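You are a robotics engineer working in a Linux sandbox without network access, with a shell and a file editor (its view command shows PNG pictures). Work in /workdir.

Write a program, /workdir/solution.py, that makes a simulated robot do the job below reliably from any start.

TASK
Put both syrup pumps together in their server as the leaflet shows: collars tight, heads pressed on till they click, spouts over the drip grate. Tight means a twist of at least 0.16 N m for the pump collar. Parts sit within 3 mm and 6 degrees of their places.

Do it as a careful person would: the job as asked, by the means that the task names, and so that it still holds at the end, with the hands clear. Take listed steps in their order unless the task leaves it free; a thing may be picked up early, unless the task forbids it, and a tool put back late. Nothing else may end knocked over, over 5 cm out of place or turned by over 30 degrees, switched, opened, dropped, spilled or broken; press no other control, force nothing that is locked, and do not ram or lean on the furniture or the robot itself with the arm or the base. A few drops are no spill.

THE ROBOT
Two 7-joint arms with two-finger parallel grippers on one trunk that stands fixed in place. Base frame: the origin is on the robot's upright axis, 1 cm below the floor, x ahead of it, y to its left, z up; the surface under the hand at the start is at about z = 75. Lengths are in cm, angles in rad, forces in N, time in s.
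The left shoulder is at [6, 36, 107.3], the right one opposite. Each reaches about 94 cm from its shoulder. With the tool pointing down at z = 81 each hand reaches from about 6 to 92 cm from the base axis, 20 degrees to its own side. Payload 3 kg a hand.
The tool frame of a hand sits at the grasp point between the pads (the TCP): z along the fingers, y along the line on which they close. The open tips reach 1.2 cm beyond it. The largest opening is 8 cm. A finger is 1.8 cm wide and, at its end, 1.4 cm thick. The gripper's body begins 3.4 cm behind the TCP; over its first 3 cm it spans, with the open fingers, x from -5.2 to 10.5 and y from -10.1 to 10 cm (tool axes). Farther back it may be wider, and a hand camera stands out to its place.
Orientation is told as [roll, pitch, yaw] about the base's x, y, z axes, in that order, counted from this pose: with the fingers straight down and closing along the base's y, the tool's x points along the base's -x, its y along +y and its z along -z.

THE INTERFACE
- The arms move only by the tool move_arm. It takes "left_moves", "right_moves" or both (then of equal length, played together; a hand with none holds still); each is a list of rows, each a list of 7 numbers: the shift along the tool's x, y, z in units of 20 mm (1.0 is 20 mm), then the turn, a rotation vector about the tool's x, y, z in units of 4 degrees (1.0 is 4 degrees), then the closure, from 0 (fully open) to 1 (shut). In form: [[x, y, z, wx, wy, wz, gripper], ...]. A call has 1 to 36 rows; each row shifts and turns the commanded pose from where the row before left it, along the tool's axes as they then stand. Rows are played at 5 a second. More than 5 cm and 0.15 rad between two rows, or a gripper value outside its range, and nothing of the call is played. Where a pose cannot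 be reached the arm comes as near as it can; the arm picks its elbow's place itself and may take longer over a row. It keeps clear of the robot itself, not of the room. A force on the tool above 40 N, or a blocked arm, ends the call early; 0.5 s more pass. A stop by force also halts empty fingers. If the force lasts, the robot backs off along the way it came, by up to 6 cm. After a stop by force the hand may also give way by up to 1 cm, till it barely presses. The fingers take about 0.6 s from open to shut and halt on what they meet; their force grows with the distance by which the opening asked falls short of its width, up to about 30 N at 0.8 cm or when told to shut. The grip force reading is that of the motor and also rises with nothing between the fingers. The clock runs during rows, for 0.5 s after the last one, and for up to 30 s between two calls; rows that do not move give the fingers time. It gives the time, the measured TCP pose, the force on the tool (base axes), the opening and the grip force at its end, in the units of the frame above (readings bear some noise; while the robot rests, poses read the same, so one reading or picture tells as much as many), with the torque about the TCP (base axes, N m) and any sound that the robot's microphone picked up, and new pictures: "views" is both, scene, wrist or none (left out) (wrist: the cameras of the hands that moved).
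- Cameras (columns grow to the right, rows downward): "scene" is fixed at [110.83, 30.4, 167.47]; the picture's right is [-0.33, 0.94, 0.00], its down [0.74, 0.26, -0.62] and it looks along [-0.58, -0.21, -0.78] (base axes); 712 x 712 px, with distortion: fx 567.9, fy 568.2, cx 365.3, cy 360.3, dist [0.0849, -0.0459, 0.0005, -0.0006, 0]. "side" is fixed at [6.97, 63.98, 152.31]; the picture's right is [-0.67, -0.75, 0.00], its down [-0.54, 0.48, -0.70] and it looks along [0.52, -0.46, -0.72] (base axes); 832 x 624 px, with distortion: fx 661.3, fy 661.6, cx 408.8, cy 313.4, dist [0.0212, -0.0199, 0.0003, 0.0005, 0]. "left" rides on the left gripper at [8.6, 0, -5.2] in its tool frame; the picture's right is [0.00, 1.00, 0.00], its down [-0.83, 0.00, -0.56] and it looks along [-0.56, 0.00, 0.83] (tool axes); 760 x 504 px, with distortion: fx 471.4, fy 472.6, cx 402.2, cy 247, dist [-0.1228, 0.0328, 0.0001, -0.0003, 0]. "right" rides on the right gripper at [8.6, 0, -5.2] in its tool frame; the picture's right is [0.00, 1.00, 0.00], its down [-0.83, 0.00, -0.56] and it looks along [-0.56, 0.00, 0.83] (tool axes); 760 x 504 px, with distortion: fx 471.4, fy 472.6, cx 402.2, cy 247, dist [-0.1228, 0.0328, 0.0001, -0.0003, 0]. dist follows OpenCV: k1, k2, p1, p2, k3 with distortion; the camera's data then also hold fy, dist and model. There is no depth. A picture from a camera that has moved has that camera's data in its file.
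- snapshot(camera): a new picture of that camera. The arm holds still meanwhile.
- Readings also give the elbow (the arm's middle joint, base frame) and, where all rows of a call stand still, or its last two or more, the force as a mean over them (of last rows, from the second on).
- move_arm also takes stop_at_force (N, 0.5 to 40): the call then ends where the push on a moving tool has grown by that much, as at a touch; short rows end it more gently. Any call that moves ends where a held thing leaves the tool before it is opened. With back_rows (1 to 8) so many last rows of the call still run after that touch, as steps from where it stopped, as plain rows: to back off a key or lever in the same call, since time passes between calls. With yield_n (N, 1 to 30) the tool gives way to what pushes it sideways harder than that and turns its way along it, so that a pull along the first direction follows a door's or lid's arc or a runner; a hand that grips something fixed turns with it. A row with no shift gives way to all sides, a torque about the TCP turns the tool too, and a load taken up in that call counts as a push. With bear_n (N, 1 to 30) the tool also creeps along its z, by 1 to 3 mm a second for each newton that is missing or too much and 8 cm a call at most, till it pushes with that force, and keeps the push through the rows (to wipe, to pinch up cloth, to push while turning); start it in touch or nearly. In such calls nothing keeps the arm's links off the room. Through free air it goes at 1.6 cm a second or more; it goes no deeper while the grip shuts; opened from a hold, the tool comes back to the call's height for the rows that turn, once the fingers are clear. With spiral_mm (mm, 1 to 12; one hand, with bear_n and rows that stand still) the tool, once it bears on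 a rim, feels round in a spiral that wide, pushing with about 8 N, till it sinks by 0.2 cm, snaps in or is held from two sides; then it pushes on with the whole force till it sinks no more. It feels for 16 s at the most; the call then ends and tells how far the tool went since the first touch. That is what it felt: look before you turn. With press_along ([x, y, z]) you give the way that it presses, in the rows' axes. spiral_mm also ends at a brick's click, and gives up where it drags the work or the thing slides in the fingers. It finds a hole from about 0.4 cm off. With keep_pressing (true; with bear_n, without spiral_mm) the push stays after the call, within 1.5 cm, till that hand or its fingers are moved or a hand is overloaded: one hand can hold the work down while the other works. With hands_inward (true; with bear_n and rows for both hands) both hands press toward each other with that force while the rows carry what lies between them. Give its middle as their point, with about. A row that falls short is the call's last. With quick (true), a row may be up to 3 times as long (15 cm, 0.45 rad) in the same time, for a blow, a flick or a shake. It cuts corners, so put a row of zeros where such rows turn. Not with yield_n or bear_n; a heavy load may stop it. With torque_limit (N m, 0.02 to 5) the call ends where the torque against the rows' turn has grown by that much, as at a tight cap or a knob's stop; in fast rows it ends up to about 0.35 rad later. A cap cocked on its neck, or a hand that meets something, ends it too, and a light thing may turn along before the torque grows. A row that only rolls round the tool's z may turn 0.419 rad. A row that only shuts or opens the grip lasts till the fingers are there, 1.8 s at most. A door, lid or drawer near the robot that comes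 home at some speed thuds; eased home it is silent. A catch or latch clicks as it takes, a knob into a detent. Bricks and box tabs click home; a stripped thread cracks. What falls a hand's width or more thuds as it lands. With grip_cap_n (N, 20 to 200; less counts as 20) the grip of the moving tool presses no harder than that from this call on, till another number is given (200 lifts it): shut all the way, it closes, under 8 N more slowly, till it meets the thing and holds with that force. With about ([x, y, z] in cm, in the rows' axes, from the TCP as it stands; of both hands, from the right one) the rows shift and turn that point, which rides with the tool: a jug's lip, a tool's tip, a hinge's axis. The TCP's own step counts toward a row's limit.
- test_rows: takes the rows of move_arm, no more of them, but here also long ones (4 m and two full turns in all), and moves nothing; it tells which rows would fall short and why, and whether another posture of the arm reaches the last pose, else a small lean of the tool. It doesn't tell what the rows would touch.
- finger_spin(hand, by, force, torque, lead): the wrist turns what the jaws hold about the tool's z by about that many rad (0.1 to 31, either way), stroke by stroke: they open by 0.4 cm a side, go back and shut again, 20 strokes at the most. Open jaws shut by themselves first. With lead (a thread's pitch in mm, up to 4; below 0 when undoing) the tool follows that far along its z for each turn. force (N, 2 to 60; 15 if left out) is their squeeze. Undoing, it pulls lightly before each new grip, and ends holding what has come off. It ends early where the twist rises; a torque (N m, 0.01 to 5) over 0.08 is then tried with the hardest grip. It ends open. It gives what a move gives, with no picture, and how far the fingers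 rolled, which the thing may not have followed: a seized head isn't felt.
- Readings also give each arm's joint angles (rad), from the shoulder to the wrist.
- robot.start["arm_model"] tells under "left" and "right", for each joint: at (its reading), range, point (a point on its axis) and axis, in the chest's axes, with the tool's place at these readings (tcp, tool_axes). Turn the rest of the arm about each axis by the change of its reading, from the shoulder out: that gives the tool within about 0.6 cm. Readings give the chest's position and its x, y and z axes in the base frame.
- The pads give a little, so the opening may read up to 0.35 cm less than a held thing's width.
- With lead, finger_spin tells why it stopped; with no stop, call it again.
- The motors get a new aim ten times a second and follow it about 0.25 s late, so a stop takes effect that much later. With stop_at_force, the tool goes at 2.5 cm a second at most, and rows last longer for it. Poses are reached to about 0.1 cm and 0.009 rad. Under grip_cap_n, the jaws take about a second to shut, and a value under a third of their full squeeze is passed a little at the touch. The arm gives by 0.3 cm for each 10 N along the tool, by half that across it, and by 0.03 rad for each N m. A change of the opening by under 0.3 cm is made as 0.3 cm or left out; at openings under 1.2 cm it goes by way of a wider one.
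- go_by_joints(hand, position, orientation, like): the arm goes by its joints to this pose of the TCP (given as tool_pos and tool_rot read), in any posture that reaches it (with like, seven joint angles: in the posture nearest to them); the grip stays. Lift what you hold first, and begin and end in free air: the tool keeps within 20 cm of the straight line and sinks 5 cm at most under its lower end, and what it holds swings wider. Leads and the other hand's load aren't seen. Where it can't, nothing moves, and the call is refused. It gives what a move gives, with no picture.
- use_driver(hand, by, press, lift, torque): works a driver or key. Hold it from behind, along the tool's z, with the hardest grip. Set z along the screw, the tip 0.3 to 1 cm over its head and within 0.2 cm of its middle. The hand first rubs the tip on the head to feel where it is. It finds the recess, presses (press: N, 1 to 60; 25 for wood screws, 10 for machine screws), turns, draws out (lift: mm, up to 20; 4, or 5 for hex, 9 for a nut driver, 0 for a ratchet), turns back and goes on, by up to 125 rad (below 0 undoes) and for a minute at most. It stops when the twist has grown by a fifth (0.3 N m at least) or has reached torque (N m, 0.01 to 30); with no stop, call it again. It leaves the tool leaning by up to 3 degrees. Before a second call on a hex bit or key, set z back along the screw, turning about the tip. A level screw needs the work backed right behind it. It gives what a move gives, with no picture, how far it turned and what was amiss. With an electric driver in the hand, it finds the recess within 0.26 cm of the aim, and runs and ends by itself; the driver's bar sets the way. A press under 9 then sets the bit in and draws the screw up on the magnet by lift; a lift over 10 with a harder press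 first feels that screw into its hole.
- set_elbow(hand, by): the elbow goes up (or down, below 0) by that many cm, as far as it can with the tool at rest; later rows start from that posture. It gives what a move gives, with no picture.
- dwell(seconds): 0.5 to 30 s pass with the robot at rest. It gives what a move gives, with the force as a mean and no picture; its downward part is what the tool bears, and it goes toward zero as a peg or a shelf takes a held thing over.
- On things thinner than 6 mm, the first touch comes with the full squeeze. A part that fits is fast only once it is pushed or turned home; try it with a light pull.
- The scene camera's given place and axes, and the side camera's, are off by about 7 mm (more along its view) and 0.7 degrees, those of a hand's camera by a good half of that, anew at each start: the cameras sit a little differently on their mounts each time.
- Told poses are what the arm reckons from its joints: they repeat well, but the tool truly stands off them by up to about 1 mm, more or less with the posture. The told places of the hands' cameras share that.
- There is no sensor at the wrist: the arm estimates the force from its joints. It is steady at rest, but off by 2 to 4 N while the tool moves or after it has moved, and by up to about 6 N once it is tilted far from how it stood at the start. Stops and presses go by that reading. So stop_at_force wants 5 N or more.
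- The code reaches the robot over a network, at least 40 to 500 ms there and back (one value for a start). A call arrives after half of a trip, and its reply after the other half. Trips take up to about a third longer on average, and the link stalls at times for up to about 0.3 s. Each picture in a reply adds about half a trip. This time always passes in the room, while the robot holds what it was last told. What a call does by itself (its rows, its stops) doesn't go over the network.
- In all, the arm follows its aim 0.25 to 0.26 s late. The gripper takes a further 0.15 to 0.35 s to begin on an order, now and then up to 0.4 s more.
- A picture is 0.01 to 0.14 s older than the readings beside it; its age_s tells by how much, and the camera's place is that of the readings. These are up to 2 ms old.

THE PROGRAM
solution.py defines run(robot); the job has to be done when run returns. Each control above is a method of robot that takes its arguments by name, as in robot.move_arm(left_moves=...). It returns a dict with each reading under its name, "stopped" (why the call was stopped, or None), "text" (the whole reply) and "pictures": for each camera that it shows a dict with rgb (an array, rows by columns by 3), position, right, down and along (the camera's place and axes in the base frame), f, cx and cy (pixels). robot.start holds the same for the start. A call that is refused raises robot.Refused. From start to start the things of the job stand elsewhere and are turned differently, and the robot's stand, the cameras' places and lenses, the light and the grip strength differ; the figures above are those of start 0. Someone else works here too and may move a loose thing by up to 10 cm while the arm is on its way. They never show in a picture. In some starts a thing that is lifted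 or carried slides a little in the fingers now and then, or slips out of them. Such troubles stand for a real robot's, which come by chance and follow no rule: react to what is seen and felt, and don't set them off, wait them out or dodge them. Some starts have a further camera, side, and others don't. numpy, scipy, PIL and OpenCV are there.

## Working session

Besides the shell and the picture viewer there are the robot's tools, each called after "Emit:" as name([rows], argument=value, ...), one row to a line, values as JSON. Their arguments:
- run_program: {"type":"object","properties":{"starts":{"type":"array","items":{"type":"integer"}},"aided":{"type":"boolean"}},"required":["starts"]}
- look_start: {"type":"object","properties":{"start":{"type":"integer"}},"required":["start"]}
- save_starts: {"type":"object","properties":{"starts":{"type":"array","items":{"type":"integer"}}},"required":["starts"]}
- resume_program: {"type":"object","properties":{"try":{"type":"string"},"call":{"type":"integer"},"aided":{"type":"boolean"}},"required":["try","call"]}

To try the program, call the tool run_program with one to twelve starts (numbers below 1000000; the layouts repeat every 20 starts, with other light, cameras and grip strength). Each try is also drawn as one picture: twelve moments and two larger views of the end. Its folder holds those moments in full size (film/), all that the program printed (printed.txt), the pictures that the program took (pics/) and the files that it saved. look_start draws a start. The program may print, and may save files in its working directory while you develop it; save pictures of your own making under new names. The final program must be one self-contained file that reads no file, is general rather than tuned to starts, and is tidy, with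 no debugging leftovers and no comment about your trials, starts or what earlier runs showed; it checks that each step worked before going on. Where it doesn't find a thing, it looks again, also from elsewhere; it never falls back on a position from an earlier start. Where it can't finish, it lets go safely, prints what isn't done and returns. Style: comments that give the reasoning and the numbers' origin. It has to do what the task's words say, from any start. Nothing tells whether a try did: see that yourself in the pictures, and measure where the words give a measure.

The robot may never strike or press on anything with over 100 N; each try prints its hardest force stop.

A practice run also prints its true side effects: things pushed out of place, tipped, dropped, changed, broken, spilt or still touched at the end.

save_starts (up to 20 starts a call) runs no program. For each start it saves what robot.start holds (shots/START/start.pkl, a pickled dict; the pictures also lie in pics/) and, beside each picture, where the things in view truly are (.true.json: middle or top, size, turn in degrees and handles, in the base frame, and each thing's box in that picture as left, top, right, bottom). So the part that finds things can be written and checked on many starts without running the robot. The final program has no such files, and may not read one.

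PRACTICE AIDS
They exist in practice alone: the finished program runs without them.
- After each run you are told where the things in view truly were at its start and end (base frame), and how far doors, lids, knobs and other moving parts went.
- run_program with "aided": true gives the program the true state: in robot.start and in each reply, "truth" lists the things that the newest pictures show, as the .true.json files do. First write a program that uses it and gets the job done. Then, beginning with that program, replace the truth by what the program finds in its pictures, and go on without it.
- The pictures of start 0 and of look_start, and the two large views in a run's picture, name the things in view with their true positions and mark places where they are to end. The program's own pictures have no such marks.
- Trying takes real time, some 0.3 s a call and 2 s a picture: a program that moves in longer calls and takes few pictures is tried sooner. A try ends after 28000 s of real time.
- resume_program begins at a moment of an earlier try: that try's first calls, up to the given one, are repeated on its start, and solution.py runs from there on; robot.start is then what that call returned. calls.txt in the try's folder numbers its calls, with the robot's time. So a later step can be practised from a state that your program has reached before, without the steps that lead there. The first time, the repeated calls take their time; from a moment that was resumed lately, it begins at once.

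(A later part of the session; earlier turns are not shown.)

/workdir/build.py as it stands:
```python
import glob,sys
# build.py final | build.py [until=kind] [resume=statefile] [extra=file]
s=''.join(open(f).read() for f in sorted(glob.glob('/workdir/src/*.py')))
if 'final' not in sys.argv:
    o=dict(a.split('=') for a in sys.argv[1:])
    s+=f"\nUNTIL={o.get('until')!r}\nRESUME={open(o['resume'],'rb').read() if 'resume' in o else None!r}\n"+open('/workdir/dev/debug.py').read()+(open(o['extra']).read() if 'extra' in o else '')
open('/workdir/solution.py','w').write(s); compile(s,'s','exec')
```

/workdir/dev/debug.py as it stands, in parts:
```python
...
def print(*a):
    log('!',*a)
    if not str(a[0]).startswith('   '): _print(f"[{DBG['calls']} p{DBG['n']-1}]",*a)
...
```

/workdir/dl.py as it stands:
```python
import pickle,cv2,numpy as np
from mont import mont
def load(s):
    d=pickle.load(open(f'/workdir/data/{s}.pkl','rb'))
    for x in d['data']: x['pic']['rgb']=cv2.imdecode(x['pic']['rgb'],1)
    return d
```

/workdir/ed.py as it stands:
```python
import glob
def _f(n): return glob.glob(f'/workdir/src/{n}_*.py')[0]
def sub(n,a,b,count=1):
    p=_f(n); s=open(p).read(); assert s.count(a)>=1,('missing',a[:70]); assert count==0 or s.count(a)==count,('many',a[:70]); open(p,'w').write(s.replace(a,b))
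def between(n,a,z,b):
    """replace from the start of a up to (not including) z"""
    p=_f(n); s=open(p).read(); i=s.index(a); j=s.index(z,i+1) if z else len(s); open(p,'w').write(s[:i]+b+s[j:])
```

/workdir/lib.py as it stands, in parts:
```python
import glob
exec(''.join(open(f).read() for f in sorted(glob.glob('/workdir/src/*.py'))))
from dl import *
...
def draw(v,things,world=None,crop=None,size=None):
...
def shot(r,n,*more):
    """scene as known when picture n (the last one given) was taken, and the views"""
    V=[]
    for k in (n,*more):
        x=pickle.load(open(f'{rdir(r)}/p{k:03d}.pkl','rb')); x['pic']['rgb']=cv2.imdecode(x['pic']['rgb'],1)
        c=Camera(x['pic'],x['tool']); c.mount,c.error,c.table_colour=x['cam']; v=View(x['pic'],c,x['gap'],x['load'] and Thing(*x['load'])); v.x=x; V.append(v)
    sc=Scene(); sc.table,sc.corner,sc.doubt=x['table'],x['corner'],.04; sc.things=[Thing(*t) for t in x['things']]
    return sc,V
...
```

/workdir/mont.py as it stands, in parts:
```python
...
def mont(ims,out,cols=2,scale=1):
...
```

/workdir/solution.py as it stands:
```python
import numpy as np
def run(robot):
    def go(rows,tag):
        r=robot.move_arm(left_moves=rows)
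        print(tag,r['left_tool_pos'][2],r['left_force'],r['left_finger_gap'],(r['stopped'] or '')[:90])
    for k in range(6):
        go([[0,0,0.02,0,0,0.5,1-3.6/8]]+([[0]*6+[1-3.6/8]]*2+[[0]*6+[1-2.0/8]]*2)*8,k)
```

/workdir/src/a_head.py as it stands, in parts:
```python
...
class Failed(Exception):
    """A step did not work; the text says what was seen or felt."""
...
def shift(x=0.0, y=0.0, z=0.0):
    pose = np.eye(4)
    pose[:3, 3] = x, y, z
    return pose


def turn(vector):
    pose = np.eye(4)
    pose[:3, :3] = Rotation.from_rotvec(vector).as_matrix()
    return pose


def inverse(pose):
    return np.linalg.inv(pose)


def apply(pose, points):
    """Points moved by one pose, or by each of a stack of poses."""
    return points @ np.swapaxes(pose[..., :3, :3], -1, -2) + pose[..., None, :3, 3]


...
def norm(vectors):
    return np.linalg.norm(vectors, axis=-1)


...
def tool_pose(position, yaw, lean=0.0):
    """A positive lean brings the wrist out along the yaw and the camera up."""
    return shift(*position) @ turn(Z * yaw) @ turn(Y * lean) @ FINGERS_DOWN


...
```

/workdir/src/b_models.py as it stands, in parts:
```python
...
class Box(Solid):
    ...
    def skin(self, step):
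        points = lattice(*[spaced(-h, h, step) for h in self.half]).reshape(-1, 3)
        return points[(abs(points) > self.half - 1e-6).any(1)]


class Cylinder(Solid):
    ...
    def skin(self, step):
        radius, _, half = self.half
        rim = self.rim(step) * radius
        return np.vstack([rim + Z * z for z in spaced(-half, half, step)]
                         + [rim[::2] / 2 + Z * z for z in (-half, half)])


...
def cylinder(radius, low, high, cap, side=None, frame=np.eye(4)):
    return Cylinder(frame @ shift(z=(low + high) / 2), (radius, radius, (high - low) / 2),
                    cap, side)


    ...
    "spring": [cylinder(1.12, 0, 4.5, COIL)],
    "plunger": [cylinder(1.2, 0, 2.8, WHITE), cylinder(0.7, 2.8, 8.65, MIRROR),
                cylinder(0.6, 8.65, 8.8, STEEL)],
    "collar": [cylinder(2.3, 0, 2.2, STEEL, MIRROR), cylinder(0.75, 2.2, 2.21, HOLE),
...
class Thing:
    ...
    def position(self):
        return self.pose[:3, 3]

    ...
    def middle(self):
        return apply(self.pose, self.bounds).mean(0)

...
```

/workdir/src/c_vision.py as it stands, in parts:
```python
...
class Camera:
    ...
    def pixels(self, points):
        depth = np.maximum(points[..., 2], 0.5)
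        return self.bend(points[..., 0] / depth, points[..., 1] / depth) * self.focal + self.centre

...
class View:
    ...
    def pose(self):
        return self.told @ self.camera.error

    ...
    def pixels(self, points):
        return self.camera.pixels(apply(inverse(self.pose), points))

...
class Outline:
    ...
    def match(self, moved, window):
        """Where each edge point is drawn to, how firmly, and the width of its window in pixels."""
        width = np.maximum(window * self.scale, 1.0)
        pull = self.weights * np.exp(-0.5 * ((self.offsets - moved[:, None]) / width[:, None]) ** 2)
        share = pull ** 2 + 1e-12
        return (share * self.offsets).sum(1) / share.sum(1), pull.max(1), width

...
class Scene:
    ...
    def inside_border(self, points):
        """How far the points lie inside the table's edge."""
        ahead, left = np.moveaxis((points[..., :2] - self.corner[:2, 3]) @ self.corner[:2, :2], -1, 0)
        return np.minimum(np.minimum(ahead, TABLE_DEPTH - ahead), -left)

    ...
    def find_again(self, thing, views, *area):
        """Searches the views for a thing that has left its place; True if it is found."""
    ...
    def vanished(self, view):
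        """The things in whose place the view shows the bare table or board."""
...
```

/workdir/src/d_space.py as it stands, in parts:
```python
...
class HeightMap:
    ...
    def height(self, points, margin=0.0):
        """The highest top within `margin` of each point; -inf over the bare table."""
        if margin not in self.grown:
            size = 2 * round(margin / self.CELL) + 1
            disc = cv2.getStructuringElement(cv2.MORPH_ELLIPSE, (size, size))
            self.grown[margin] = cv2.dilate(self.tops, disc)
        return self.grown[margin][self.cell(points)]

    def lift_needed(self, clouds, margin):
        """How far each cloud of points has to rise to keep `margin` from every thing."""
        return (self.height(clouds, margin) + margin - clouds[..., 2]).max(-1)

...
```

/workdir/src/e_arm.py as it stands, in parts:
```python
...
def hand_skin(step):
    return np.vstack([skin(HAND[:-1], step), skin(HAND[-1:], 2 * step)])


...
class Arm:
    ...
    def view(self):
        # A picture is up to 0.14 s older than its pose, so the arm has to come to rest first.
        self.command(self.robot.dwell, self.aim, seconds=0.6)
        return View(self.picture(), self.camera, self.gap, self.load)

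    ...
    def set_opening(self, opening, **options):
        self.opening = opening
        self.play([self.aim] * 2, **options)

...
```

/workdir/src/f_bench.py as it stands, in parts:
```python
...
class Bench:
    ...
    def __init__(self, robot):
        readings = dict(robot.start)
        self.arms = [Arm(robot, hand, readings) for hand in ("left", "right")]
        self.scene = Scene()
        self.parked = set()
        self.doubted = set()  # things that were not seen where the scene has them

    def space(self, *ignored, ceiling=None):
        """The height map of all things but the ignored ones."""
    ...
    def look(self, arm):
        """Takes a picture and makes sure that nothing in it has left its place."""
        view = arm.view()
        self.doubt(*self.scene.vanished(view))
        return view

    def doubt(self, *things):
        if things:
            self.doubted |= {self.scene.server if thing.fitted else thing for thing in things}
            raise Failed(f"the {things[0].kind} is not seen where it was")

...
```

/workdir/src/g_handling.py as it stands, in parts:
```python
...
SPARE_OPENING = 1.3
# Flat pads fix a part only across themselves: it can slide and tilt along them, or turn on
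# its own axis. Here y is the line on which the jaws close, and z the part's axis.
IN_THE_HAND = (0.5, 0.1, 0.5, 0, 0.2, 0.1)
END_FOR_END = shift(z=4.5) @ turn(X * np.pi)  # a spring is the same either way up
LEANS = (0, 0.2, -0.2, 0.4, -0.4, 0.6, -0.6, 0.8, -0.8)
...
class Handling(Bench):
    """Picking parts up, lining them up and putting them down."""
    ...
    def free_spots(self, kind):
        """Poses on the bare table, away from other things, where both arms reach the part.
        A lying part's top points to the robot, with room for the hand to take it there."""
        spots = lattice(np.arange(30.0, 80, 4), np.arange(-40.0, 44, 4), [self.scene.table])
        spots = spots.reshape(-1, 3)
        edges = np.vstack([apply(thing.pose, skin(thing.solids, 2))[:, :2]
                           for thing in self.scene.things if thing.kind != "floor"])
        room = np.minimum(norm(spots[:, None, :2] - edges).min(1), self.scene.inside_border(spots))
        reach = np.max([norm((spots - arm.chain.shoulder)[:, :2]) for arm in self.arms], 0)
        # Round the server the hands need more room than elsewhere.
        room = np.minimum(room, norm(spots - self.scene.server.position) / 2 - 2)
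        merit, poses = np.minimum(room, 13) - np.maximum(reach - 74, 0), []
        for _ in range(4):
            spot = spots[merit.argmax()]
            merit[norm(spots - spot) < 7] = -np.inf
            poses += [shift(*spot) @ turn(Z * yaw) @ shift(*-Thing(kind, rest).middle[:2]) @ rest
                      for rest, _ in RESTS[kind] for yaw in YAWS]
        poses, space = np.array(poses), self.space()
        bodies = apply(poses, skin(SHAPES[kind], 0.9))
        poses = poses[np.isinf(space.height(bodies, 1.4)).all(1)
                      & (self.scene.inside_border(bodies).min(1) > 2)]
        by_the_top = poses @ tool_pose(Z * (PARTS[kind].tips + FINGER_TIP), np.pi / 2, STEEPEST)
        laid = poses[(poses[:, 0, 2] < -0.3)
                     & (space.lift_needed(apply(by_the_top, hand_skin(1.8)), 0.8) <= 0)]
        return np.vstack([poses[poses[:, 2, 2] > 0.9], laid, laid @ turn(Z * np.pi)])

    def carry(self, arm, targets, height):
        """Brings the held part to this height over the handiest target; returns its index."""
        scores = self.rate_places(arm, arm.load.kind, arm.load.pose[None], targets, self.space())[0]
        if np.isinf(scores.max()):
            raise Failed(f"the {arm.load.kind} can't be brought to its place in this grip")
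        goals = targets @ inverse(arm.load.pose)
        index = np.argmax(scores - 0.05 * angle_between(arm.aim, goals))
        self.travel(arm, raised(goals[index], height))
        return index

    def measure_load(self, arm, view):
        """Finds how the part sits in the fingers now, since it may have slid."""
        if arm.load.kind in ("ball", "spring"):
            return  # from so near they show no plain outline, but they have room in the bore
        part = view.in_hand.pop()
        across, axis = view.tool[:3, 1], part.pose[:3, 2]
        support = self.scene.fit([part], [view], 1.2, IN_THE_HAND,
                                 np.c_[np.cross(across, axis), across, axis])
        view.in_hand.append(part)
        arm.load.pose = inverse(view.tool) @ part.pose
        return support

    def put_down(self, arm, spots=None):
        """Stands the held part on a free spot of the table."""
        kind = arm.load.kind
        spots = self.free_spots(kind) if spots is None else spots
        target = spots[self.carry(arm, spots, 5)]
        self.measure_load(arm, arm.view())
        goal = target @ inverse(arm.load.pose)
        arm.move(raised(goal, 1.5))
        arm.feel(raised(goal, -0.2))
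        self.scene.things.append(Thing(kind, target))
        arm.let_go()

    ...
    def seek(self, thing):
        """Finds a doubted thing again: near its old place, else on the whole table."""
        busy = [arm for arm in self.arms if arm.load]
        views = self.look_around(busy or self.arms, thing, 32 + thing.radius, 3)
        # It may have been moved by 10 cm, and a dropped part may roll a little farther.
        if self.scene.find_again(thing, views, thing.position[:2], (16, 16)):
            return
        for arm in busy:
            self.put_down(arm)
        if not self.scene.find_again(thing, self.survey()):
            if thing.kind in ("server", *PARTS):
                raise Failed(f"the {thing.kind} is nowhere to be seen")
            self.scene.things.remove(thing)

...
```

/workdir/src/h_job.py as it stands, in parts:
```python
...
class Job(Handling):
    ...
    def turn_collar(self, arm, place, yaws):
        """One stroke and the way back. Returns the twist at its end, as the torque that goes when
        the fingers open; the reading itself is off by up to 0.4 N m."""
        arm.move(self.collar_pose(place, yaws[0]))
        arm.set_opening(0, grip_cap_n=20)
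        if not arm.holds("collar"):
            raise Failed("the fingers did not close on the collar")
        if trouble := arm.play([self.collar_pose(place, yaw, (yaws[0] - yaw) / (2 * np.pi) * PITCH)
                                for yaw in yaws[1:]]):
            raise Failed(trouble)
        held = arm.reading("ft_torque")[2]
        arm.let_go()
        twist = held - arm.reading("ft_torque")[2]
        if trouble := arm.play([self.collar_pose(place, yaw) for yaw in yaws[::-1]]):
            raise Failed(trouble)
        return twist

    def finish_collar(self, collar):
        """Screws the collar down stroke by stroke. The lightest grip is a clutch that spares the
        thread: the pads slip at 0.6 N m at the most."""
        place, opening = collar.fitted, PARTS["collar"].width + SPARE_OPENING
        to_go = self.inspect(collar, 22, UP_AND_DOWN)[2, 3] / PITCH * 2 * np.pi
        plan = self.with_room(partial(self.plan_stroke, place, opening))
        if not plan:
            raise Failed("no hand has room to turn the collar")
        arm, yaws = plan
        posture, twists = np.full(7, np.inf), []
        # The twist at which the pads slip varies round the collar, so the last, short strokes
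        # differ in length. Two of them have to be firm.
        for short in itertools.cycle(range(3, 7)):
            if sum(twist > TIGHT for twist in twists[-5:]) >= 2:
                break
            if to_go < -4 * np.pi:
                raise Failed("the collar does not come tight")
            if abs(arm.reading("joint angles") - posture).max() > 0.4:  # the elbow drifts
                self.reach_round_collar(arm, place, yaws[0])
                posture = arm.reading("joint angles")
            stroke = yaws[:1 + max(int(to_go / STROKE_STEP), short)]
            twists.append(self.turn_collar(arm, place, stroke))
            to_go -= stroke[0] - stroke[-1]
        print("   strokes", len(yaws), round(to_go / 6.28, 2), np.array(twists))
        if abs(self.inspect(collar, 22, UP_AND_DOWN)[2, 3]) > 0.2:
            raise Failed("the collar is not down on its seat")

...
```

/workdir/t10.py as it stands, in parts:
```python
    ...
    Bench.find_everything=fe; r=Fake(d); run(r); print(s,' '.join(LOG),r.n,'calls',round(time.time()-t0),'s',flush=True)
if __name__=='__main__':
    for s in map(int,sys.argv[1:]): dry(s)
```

```bash
cd /workdir && python3 -c "
from lib import *
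ims=[]
for r,n in [('020_1',64),('022_4',66),('022_5',81),('020_1',87),('020_4',94),('022_4',71)]:
    sc,(v,)=shot(r,n); p=v.in_hand.pop(); im=draw(v,[p],sc.things+[p]); c=(v.pixels(p.middle)[0]*3).astype(int); c[1]=min(c[1]+60,1512-450)
    ims.append(im[c[1]-450:c[1]+450,c[0]-450:c[0]+450])
mont(ims,'v/a.png',3,.55)"
```

```text
(no output)
```

View /workdir/v/a.png

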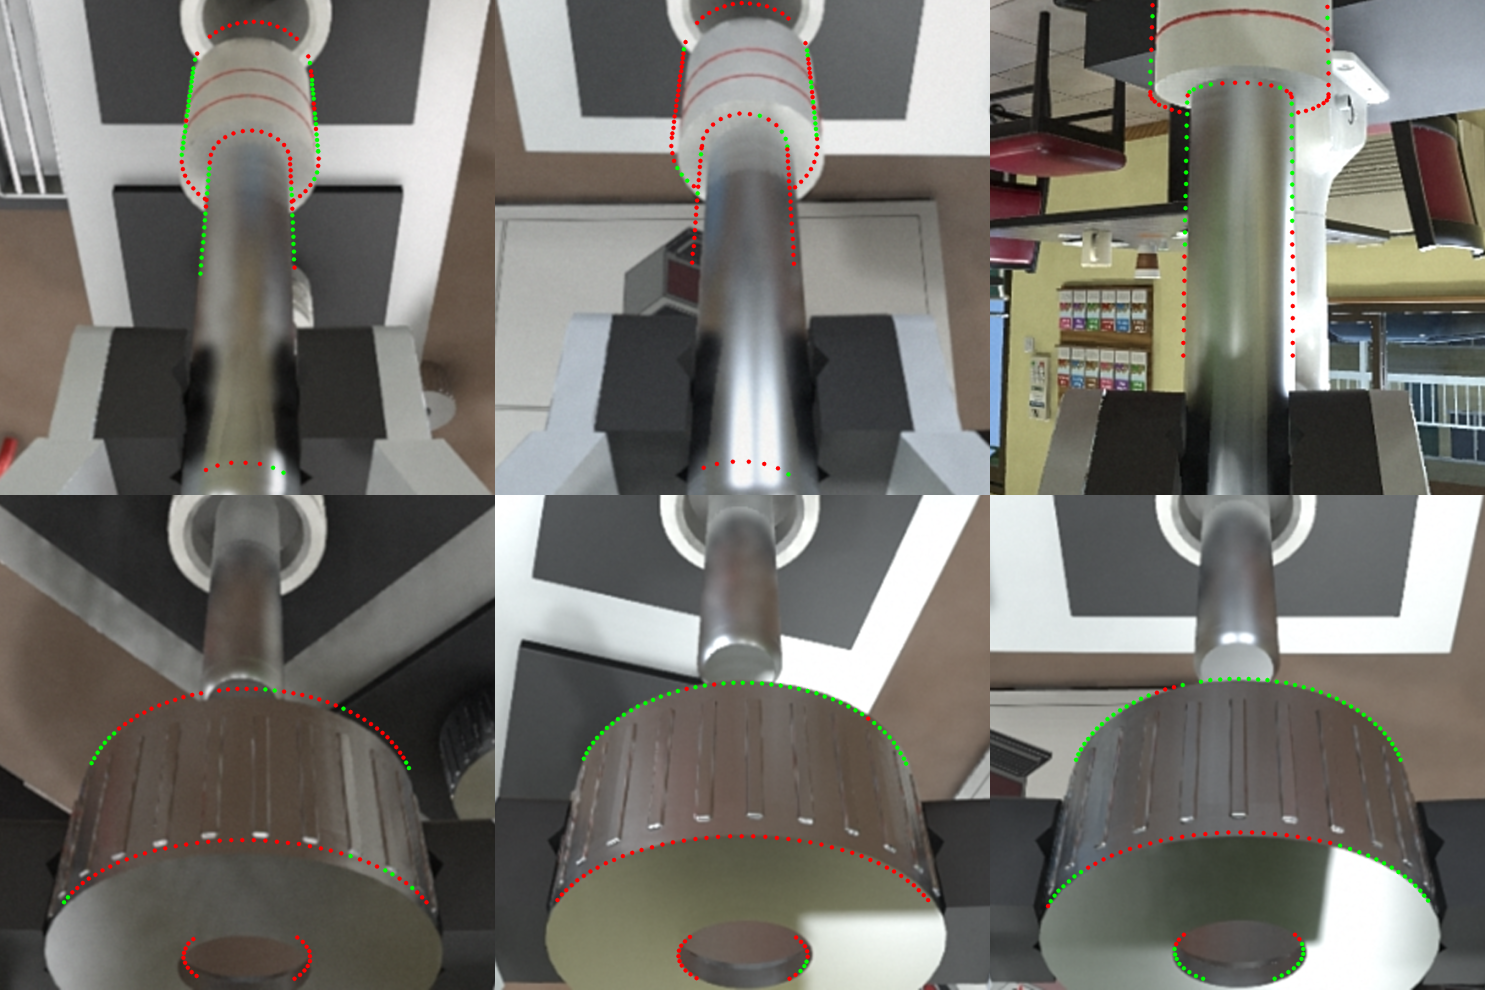

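```bash
cd /workdir && cat > t13.py <<'EOF'
from lib import *
import re,lib,sys
items=[]
for f in sorted(glob.glob('runs/0*/log.txt')):
    r=f.split('/')[1].replace('_start','_'); first=False
    if int(r[:3])<18: continue
    for l in open(f):
        if ' picked ' in l: first=True
        m=re.match(r'\[\d+ p(\d+)\] load (\w+)',l)
        if m and first and m[2] not in('ball','spring'): items.append((m[2],r,int(m[1]))); first=False
def fit(sc,v,pose,reach,fr):
    part=Thing(v.kind,pose); across,axis=v.tool[:3,1],pose[:3,2]
    u=sc.fit([part],[v],reach,fr,np.c_[np.cross(across,axis),across,axis]); return u,part
def get(kinds):
    for kind,r,n in sorted(items):
        if kind in kinds:
            sc,(v,)=shot(r,n); p=v.in_hand.pop(); v.kind=kind; v.name=f'{r} {n}'; yield sc,v,p
if __name__=='__main__':
    D=list(get(['plunger']))
    for h,r0,R,rs in [(0.01,1.2,1.2,.7),(.3,.9,1.2,.7),(.6,.9,1.2,.7),(.6,1.0,1.2,.7),(.6,1.0,1.17,.7),(.6,1.0,1.17,.68),(.3,1.0,1.17,.68)]:
        SHAPES['plunger'][:]=[cylinder(r0,0,h,WHITE),cylinder(R,h,2.8,WHITE),cylinder(rs,2.8,8.65,MIRROR),cylinder(.6,8.65,8.8,STEEL)]
        E=[]
        for sc,v,p in D:
            u,q=fit(sc,v,p.pose,.6,(.5,.1,.5,0,0,0)); a,ax=v.tool[:3,1],p.pose[:3,2]; E.append([u,*(q.position-p.position)@np.c_[np.cross(a,ax),a,ax]])
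        E=np.array(E); print(h,r0,R,rs,E.mean(0),E.std(0))
EOF
python3 t13.py 2>&1 | cut -c1-200
```

```text
0.01 1.2 1.2 0.7 [0.75 0.13 0.03 0.1 ] [0.05 0.11 0.06 0.12]
0.3 0.9 1.2 0.7 [ 0.74 -0.05  0.03  0.14] [0.05 0.1  0.06 0.14]
0.6 0.9 1.2 0.7 [ 0.68 -0.16  0.03  0.19] [0.05 0.1  0.06 0.16]
0.6 1.0 1.2 0.7 [ 0.71 -0.1   0.03  0.18] [0.05 0.1  0.06 0.13]
0.6 1.0 1.17 0.7 [ 0.72 -0.17  0.03  0.27] [0.05 0.1  0.05 0.17]
0.6 1.0 1.17 0.68 [ 0.73 -0.19  0.03  0.29] [0.05 0.1  0.06 0.18]
0.3 1.0 1.17 0.68 [ 0.75 -0.16  0.03  0.28] [0.05 0.1  0.06 0.17]
```

```bash
cd /workdir && python3 - <<'EOF'
from ed import *
sub('b','''    "plunger": [cylinder(1.2, 0, 2.8, WHITE), cylinder(0.7, 2.8, 8.65, MIRROR),
                cylinder(0.6, 8.65, 8.8, STEEL)],''','''    "plunger": [cylinder(0.95, 0, 0.3, WHITE), cylinder(1.2, 0.3, 2.8, WHITE),
                cylinder(0.7, 2.8, 8.65, MIRROR), cylinder(0.6, 8.65, 8.8, STEEL)],''')
between('g','# Flat pads fix a part only','END_FOR_END','''# Flat pads fix a part only across themselves. It may sit about as it was taken, have slid along
# them, or have tilted too: the reach and the freedom of the fit for each case, where y is the
# line on which the jaws close, and z the part's axis.
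IN_THE_HAND = ((0.3, (0.05, 0.1, 0.05, 0, 0, 0.1)), (1.2, (0.5, 0.1, 0.5, 0, 0, 0.1)),
               (1.2, (0.5, 0.1, 0.5, 0, 0.1, 0.1)))
''')
between('g','''        part = view.in_hand.pop()''','''    def put_down''','''        part, best = view.in_hand.pop(), -1
        across, axis, taken = view.tool[:3, 1], part.pose[:3, 2], part.pose
        for reach, freedom in IN_THE_HAND:
            guess = Thing(part.kind, taken)
            support = self.scene.fit([guess], [view], reach, freedom,
                                     np.c_[np.cross(across, axis), across, axis])
            # One picture tells depth and tilt poorly, so a bolder guess has to fit clearly better.
            if support > best + 0.08:
                best, part.pose = support, guess.pose
        view.in_hand.append(part)
        arm.load.pose = inverse(view.tool) @ part.pose

''')
between('g','''        merit, poses = np.minimum(room, 13)''','''    def carry''','''        merit = np.minimum(room, 13) - np.maximum(reach - 74, 0)
        rests = np.array([turn(Z * yaw) @ shift(*-Thing(kind, rest).middle[:2]) @ rest
                          for rest, _ in RESTS[kind] for yaw in YAWS])
        space, body, chosen = self.space(), skin(SHAPES[kind], 0.9), {}
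        for spot in spots[np.argsort(-merit)]:
            if len(chosen) < 4 and all(norm(spot - other) > 7 for other in chosen):
                bodies = apply(rests, body) + spot
                free = (np.isinf(space.height(bodies, 1.4)).all(1)
                        & (self.scene.inside_border(bodies).min(1) > 2))
                if free.any():
                    chosen[tuple(spot)] = shift(*spot) @ rests[free]
        if not chosen:
            raise Failed(f"the table has no free spot for the {kind}")
        poses = np.vstack(list(chosen.values()))
        by_the_top = poses @ tool_pose(Z * (PARTS[kind].tips + FINGER_TIP), np.pi / 2, STEEPEST)
        laid = poses[(poses[:, 0, 2] < -0.3)
                     & (space.lift_needed(apply(by_the_top, hand_skin(1.8)), 0.8) <= 0)]
        return np.vstack([poses[poses[:, 2, 2] > 0.9], laid, laid @ turn(Z * np.pi)])

''')
sub('f','''        self.doubted = set()  # things that were not seen where the scene has them
''','''        self.doubted = set()  # things that were not seen where the scene has them
        self.cleared = set()  # and those that were then found just there
''')
sub('f','''        self.doubt(*self.scene.vanished(view))''','''        self.doubt(*set(self.scene.vanished(view)) - self.cleared)''')
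sub('g','''        if self.scene.find_again(thing, views, thing.position[:2], (16, 16)):
            return''','''        before = thing.position
        if self.scene.find_again(thing, views, before[:2], (16, 16)):
            if norm(thing.position - before) < 0.4:
                self.cleared.add(thing)
            return''')
sub('h','''        arm.set_opening(0, grip_cap_n=20)
''','''        arm.set_opening(0, grip_cap_n=24)
''')
sub('h','''The lightest grip is a clutch that spares the
        thread: the pads slip at 0.6 N m at the most."""''','''A light grip is a clutch that spares the
        thread: the pads slip at 0.7 N m at the most."""''')
EOF
cat > t14.py <<'EOF'
from t13 import *
class A: pass
for kind in ('barrel','collar','grate','head','plunger'):
    D=list(get([kind]))
    for name,d in [('0',shift()),('x+',shift(x=.5)),('x-',shift(x=-.5)),('z',shift(z=.7)),('t+',turn(Y*.1)),('t-',turn(Y*-.1))]:
        E=[]
        for sc,v,p in D:
            j=A(); j.scene=sc; arm=A(); arm.load=Thing(kind,d@inverse(v.tool)@p.pose); v.in_hand.append(Thing(kind,v.tool@arm.load.pose))
            Handling.measure_load(j,arm,v); q=v.in_hand.pop(); a,ax=v.tool[:3,1],p.pose[:3,2]; E.append([*(q.position-p.position)@np.c_[np.cross(a,ax),a,ax],np.degrees(np.arccos(min(1,q.pose[:3,2]@ax)))])
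        E=np.array(E); print(kind,name,'x',E[:,0].round(1),'z',abs(E[:,2]).max().round(1),'t',E[:,3].round().astype(int))
EOF
python3 t14.py 2>&1 | sed 's/  */ /g' | cut -c1-200
```

```text
barrel 0 x [ 0. 0. -0.1 0. -0. -0. 0.1 0. 0. 0.2 -0. ] z 0.3 t [0 0 0 0 0 0 0 0 0 0 0]
barrel x+ x [ 0. 0. -0. 0. -0. -0. 0.1 0. 0. 0.2 -0. ] z 0.3 t [0 0 0 0 0 0 0 0 0 0 0]
barrel x- x [ 0. 0. -0. 0. -0. -0. 0.1 0. 0. 0.2 -0. ] z 0.3 t [0 0 0 0 0 0 0 0 0 0 0]
barrel z x [ 0. 0. -0. 0. -0. -0. 0.1 0. 0. 0.2 -0. ] z 0.3 t [0 0 0 0 0 0 0 0 0 0 0]
barrel t+ x [ 0. -0. -0.1 -0. -0. 0. 0.1 -0. 0. 0.1 -0. ] z 0.3 t [0 0 0 0 0 0 0 0 0 0 0]
barrel t- x [ 0. -0. -0.1 -0. -0. 0. 0.1 -0. 0. 0.1 -0. ] z 0.3 t [0 0 0 0 0 0 0 0 0 0 0]
collar 0 x [-0.1 -0. -0.1 -0. -0.1 0. -0. 0.1 -0. -0. -0. -0. -0. ] z 0.2 t [0 0 0 0 0 0 0 0 0 0 0 0 0]
collar x+ x [-0.1 -0. -0. -0.1 -0.1 0.6 -0. 0.1 0.3 -0. -0. -0. -0.1] z 0.6 t [0 0 0 0 0 0 0 0 0 0 0 0 0]
collar x- x [ 0.1 0. -0.1 0. 0.1 0.4 0.1 0.1 0.3 -0. 0. -0. 0. ] z 0.5 t [0 0 0 0 0 0 0 0 0 0 0 0 0]
collar z x [ 0.8 -0. 1.1 -0. -0.1 0.7 -0. 0.1 0.4 -0. -0. -0. -0.1] z 1.1 t [0 0 0 0 0 0 0 0 0 0 0 0 0]
collar t+ x [-0.1 -0. -0. -0. -0.1 -0.1 -0.2 0. -0.1 -0.1 -0. -0.1 -0. ] z 0.3 t [6 0 4 0 0 6 6 0 6 6 0 6 0]
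collar t- x [ 0.2 -0. 0.2 -0. -0.5 0.2 0.1 0. 0.1 0. -0. 0. -0. ] z 0.9 t [6 0 6 0 6 6 6 0 6 6 0 6 0]
grate 0 x [ 0. -0. -0. 0. -0. 0.1] z 0.1 t [0 0 0 0 0 0]
grate x+ x [-0.5 -0.5 -0.5 -0.5 -0.5 0.3] z 0.1 t [0 0 0 0 0 0]
grate x- x [0.5 0.5 0.5 0.5 0.5 0.3] z 0.1 t [0 0 0 0 0 0]
grate z x [-0.3 -0.5 -0.3 -0.1 -0.4 0.3] z 0.3 t [0 0 0 0 0 0]
grate t+ x [-0.1 -0.1 -0.2 -0.1 -0.1 0.6] z 0.7 t [1 1 6 1 6 1]
grate t- x [0.1 0.1 0.2 0.1 0.2 0.4] z 0.7 t [1 1 6 6 6 0]
head 0 x [-0. -0. 0. 0. 0.1 -0.1 0. 0.2] z 0.2 t [0 0 0 0 0 0 0 0]
head x+ x [-0.1 -0.1 -0.1 -0. 0.1 -0.1 -0. 0.2] z 0.2 t [0 0 0 0 0 0 0 0]
head x- x [-0.1 -0.1 -0.1 -0. 0.2 -0.1 0.2 0.4] z 0.2 t [0 0 0 0 0 0 0 0]
head z x [-0.1 -0.1 -0.1 -0. 0.1 -0.1 -0. 0.2] z 0.2 t [0 0 0 0 0 0 0 0]
head t+ x [ 0. -0. -0.1 0. 0. -0.1 0.1 0.3] z 0.2 t [6 6 0 6 1 6 6 1]
head t- x [-0.3 -0.4 -0.4 -0.2 0. -0. -0. -0.3] z 0.8 t [6 6 6 6 6 6 1 6]
plunger 0 x [-0. -0.1 0.1 0.2 0. 0. 0. -0.1 -0. 0.1 -0. 0. -0.1 -0. ] z 0.2 t [0 0 0 0 0 0 0 0 0 0 0 0 0 0]
plunger x+ x [ 0.1 -0.3 0. 0.1 -0. 0. 0. 0. -0.1 0. -0. 0. -0.2 -0.1] z 0.3 t [0 2 0 0 0 0 0 0 0 0 0 0 0 0]
plunger x- x [-0.1 -0.3 0.2 0.2 0.2 0.1 0.2 -0.2 -0.1 0.2 -0. 0. -0.2 -0.1] z 0.4 t [0 0 0 0 0 0 0 0 0 0 1 0 0 2]
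plunger z x [ 0.2 -0.3 0.1 0. 0.3 0.1 -0. 0.1 -0.1 0.1 -0. 0. -0.2 -0.1] z 0.4 t [5 0 0 0 0 0 0 0 0 0 0 0 0 0]
plunger t+ x [-0.1 -0.2 0.1 0.2 -0. 0.2 0. -0.2 0. -0.3 -0.8 0.1 -0.6 0. ] z 0.3 t [6 6 2 6 6 1 1 3 6 9 6 1 6 6]
plunger t- x [-0.1 -0.2 0.1 0.1 -0. 0. 0. -0.2 -0.1 0.1 0.3 0.2 0.1 -0. ] z 0.6 t [1 3 2 2 1 1 1 2 1 1 6 6 6 2]
```

```bash
cd /workdir && python3 - <<'EOF'
from ed import *
sub('g','''        for reach, freedom in IN_THE_HAND:
            guess = Thing(part.kind, taken)
''','''        # Steel that faces up mirrors the hand here, so it may have any colour.
        solids = [type(solid)(solid.frame, solid.half, ANYTHING, solid.side)
                  if solid.cap == STEEL else solid for solid in part.solids]
        for reach, freedom in IN_THE_HAND:
            guess = Thing(part.kind, taken, solids)
''')
import re,glob
for f in glob.glob('src/*.py'):
    s=open(f).read(); s2=re.sub(r'(?<![_A-Z])FLOOR\b','ANYTHING',s); open(f,'w').write(s2)
EOF
grep -n ANYTHING src/*.py | cut -c1-150; sed -i "s/for kind in ('barrel','collar','grate','head','plunger')/for kind in ('collar','grate','plunger')/" t14.py; python3 t14.py 2>&1 | sed 's/  */ /g' | cut -c1-200
```

```text
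src/b_models.py:4: ANYTHING, ROBOT) = range(17)
src/b_models.py:151:    "floor": [box(x, y, (-0.01, 0), ANYTHING) for x, y in (
src/c_vision.py:27:    ANYTHING: (ANY, ANY, ANY, ANY),
src/c_vision.py:402:        known = np.select([known == TABLE, np.isin(known, (BLUE, PEG))], [TABLE, BLUE], ANYTHING)
src/c_vision.py:403:        weight = np.where(known == ANYTHING, 0.3, 1).astype(np.float32)
src/g_handling.py:193:        solids = [type(solid)(solid.frame, solid.half, ANYTHING, solid.side)
collar 0 x [-0.1 -0. -0.1 -0. -0.1 -0. -0. 0.1 -0.1 -0. -0. -0. -0. ] z 0.2 t [0 0 0 0 0 0 0 0 0 0 0 0 0]
collar x+ x [-0.1 -0. -0.1 -0. -0.1 0.8 -0. 0.1 -0.1 -0. -0. -0. -0. ] z 1.2 t [ 0 0 0 0 0 11 0 0 0 0 0 0 0]
collar x- x [ 0.1 0. -0.1 0. 0.1 0.2 0. 0.1 0. 0. 0. 0. 0. ] z 0.3 t [0 0 0 0 0 0 0 0 0 0 0 0 0]
collar z x [-0.1 -0. 0.9 -0.1 -0.1 1.1 -0. 0. -0.1 -0. -0. -0. -0.1] z 1.1 t [0 0 0 0 0 0 0 0 0 0 0 0 0]
collar t+ x [ 0. 0.1 -0.1 0.1 -0.1 0. -0. 0. -0.1 -0. -0. -0. -0. ] z 0.3 t [6 6 0 6 0 6 0 0 0 0 0 0 0]
collar t- x [-0.1 -0. -0.1 -0. -0.5 -0. -0. 0. -0.1 -0. -0. -0. -0. ] z 0.9 t [0 0 0 0 6 0 0 0 0 0 0 0 0]
grate 0 x [ 0. -0. 0. 0. -0. 0.2] z 0.1 t [0 0 0 0 0 0]
grate x+ x [-0.5 -0.5 -0.5 -0.5 -0.5 0.3] z 0.1 t [0 0 0 0 0 0]
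grate x- x [0.5 0.5 0.5 0.5 0.5 0.3] z 0.1 t [0 0 0 0 0 0]
grate z x [-0.3 -0.5 -0.4 -0.1 -0.4 0.3] z 0.1 t [0 0 0 0 0 0]
grate t+ x [-0.2 -0.2 -0.1 -0.1 -0.1 -0.3] z 0.3 t [6 0 0 1 0 2]
grate t- x [0.1 0.1 0.1 0.1 0.1 0.4] z 0.2 t [1 1 1 2 0 0]
plunger 0 x [-0. -0.2 0.1 0.1 -0. 0. 0. -0.1 -0.1 0.1 -0. 0. -0.1 -0. ] z 0.2 t [0 0 0 0 0 0 0 0 0 0 0 0 0 0]
plunger x+ x [-0.1 -0.2 0. 0. -0. 0. 0. -0.2 -0.1 0. -0. 0. -0.2 -0. ] z 0.3 t [0 0 0 0 0 0 0 0 0 0 0 0 0 0]
plunger x- x [-0.1 -0.2 0.2 0.2 0.2 0.1 0.2 -0.2 -0.1 0.2 0.1 0. -0.2 0.2] z 0.3 t [0 0 0 0 0 0 0 0 0 0 0 0 0 0]
plunger z x [-0.1 -0.2 0.1 0.1 -0. 0. 0. -0.1 -0.1 0. -0. 0. -0.2 -0. ] z 0.3 t [0 0 0 0 0 0 0 0 0 0 0 0 0 0]
plunger t+ x [-0.1 -0.2 0.1 0.1 0. 0.1 0. -0.2 -0. -0.4 -0.8 0.1 -0.6 -0. ] z 0.3 t [ 1 6 2 6 1 2 1 6 1 10 6 1 6 1]
plunger t- x [-0.1 -0.2 0.1 0.1 0. 0. 0. -0.2 -0.1 0.1 0. 0.2 0.1 -0. ] z 0.2 t [1 2 1 2 1 1 1 2 1 1 1 6 6 1]
```

```bash
cd /workdir && python3 t10.py 2 5 2>&1 | cut -c1-250 && python3 build.py && cat > ok.py <<'EOF'
# verdict from the last truth in each run's pictures
import sys,glob,pickle,re
for d in sorted(glob.glob(f'runs/{sys.argv[1]}_*'),key=lambda d:int(d.split('start')[1])):
    print('##',d[5:]); print(''.join(l[:150] if len(l)<150 else l[:150]+'\n' for l in open(d+'/printed.txt')),end='')
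EOF
```

```text
grate: the grate was put down to be taken anew
Both pumps are put together.
2 graR0.2 graL0.2 barL0.0 barL0.0 balL0.0 balR0.0 sprL0.0 sprL0.6 pluR0.0 pluR0.0 colL0.0 [l18] colR0.0 [l14] heaR0.2 heaL0.4 373 calls 33 s
plunger: the plunger was put down to be taken anew
Both pumps are put together.
5 graR0.4 barL0.0 barL0.0 balL0.0 balL0.0 sprR0.0 sprR0.2 pluR0.2 pluR0.0 pluR0.9 colL0.0 [r15] colL0.2 [r17] heaR0.0 heaR0.2 356 calls 31 s
```

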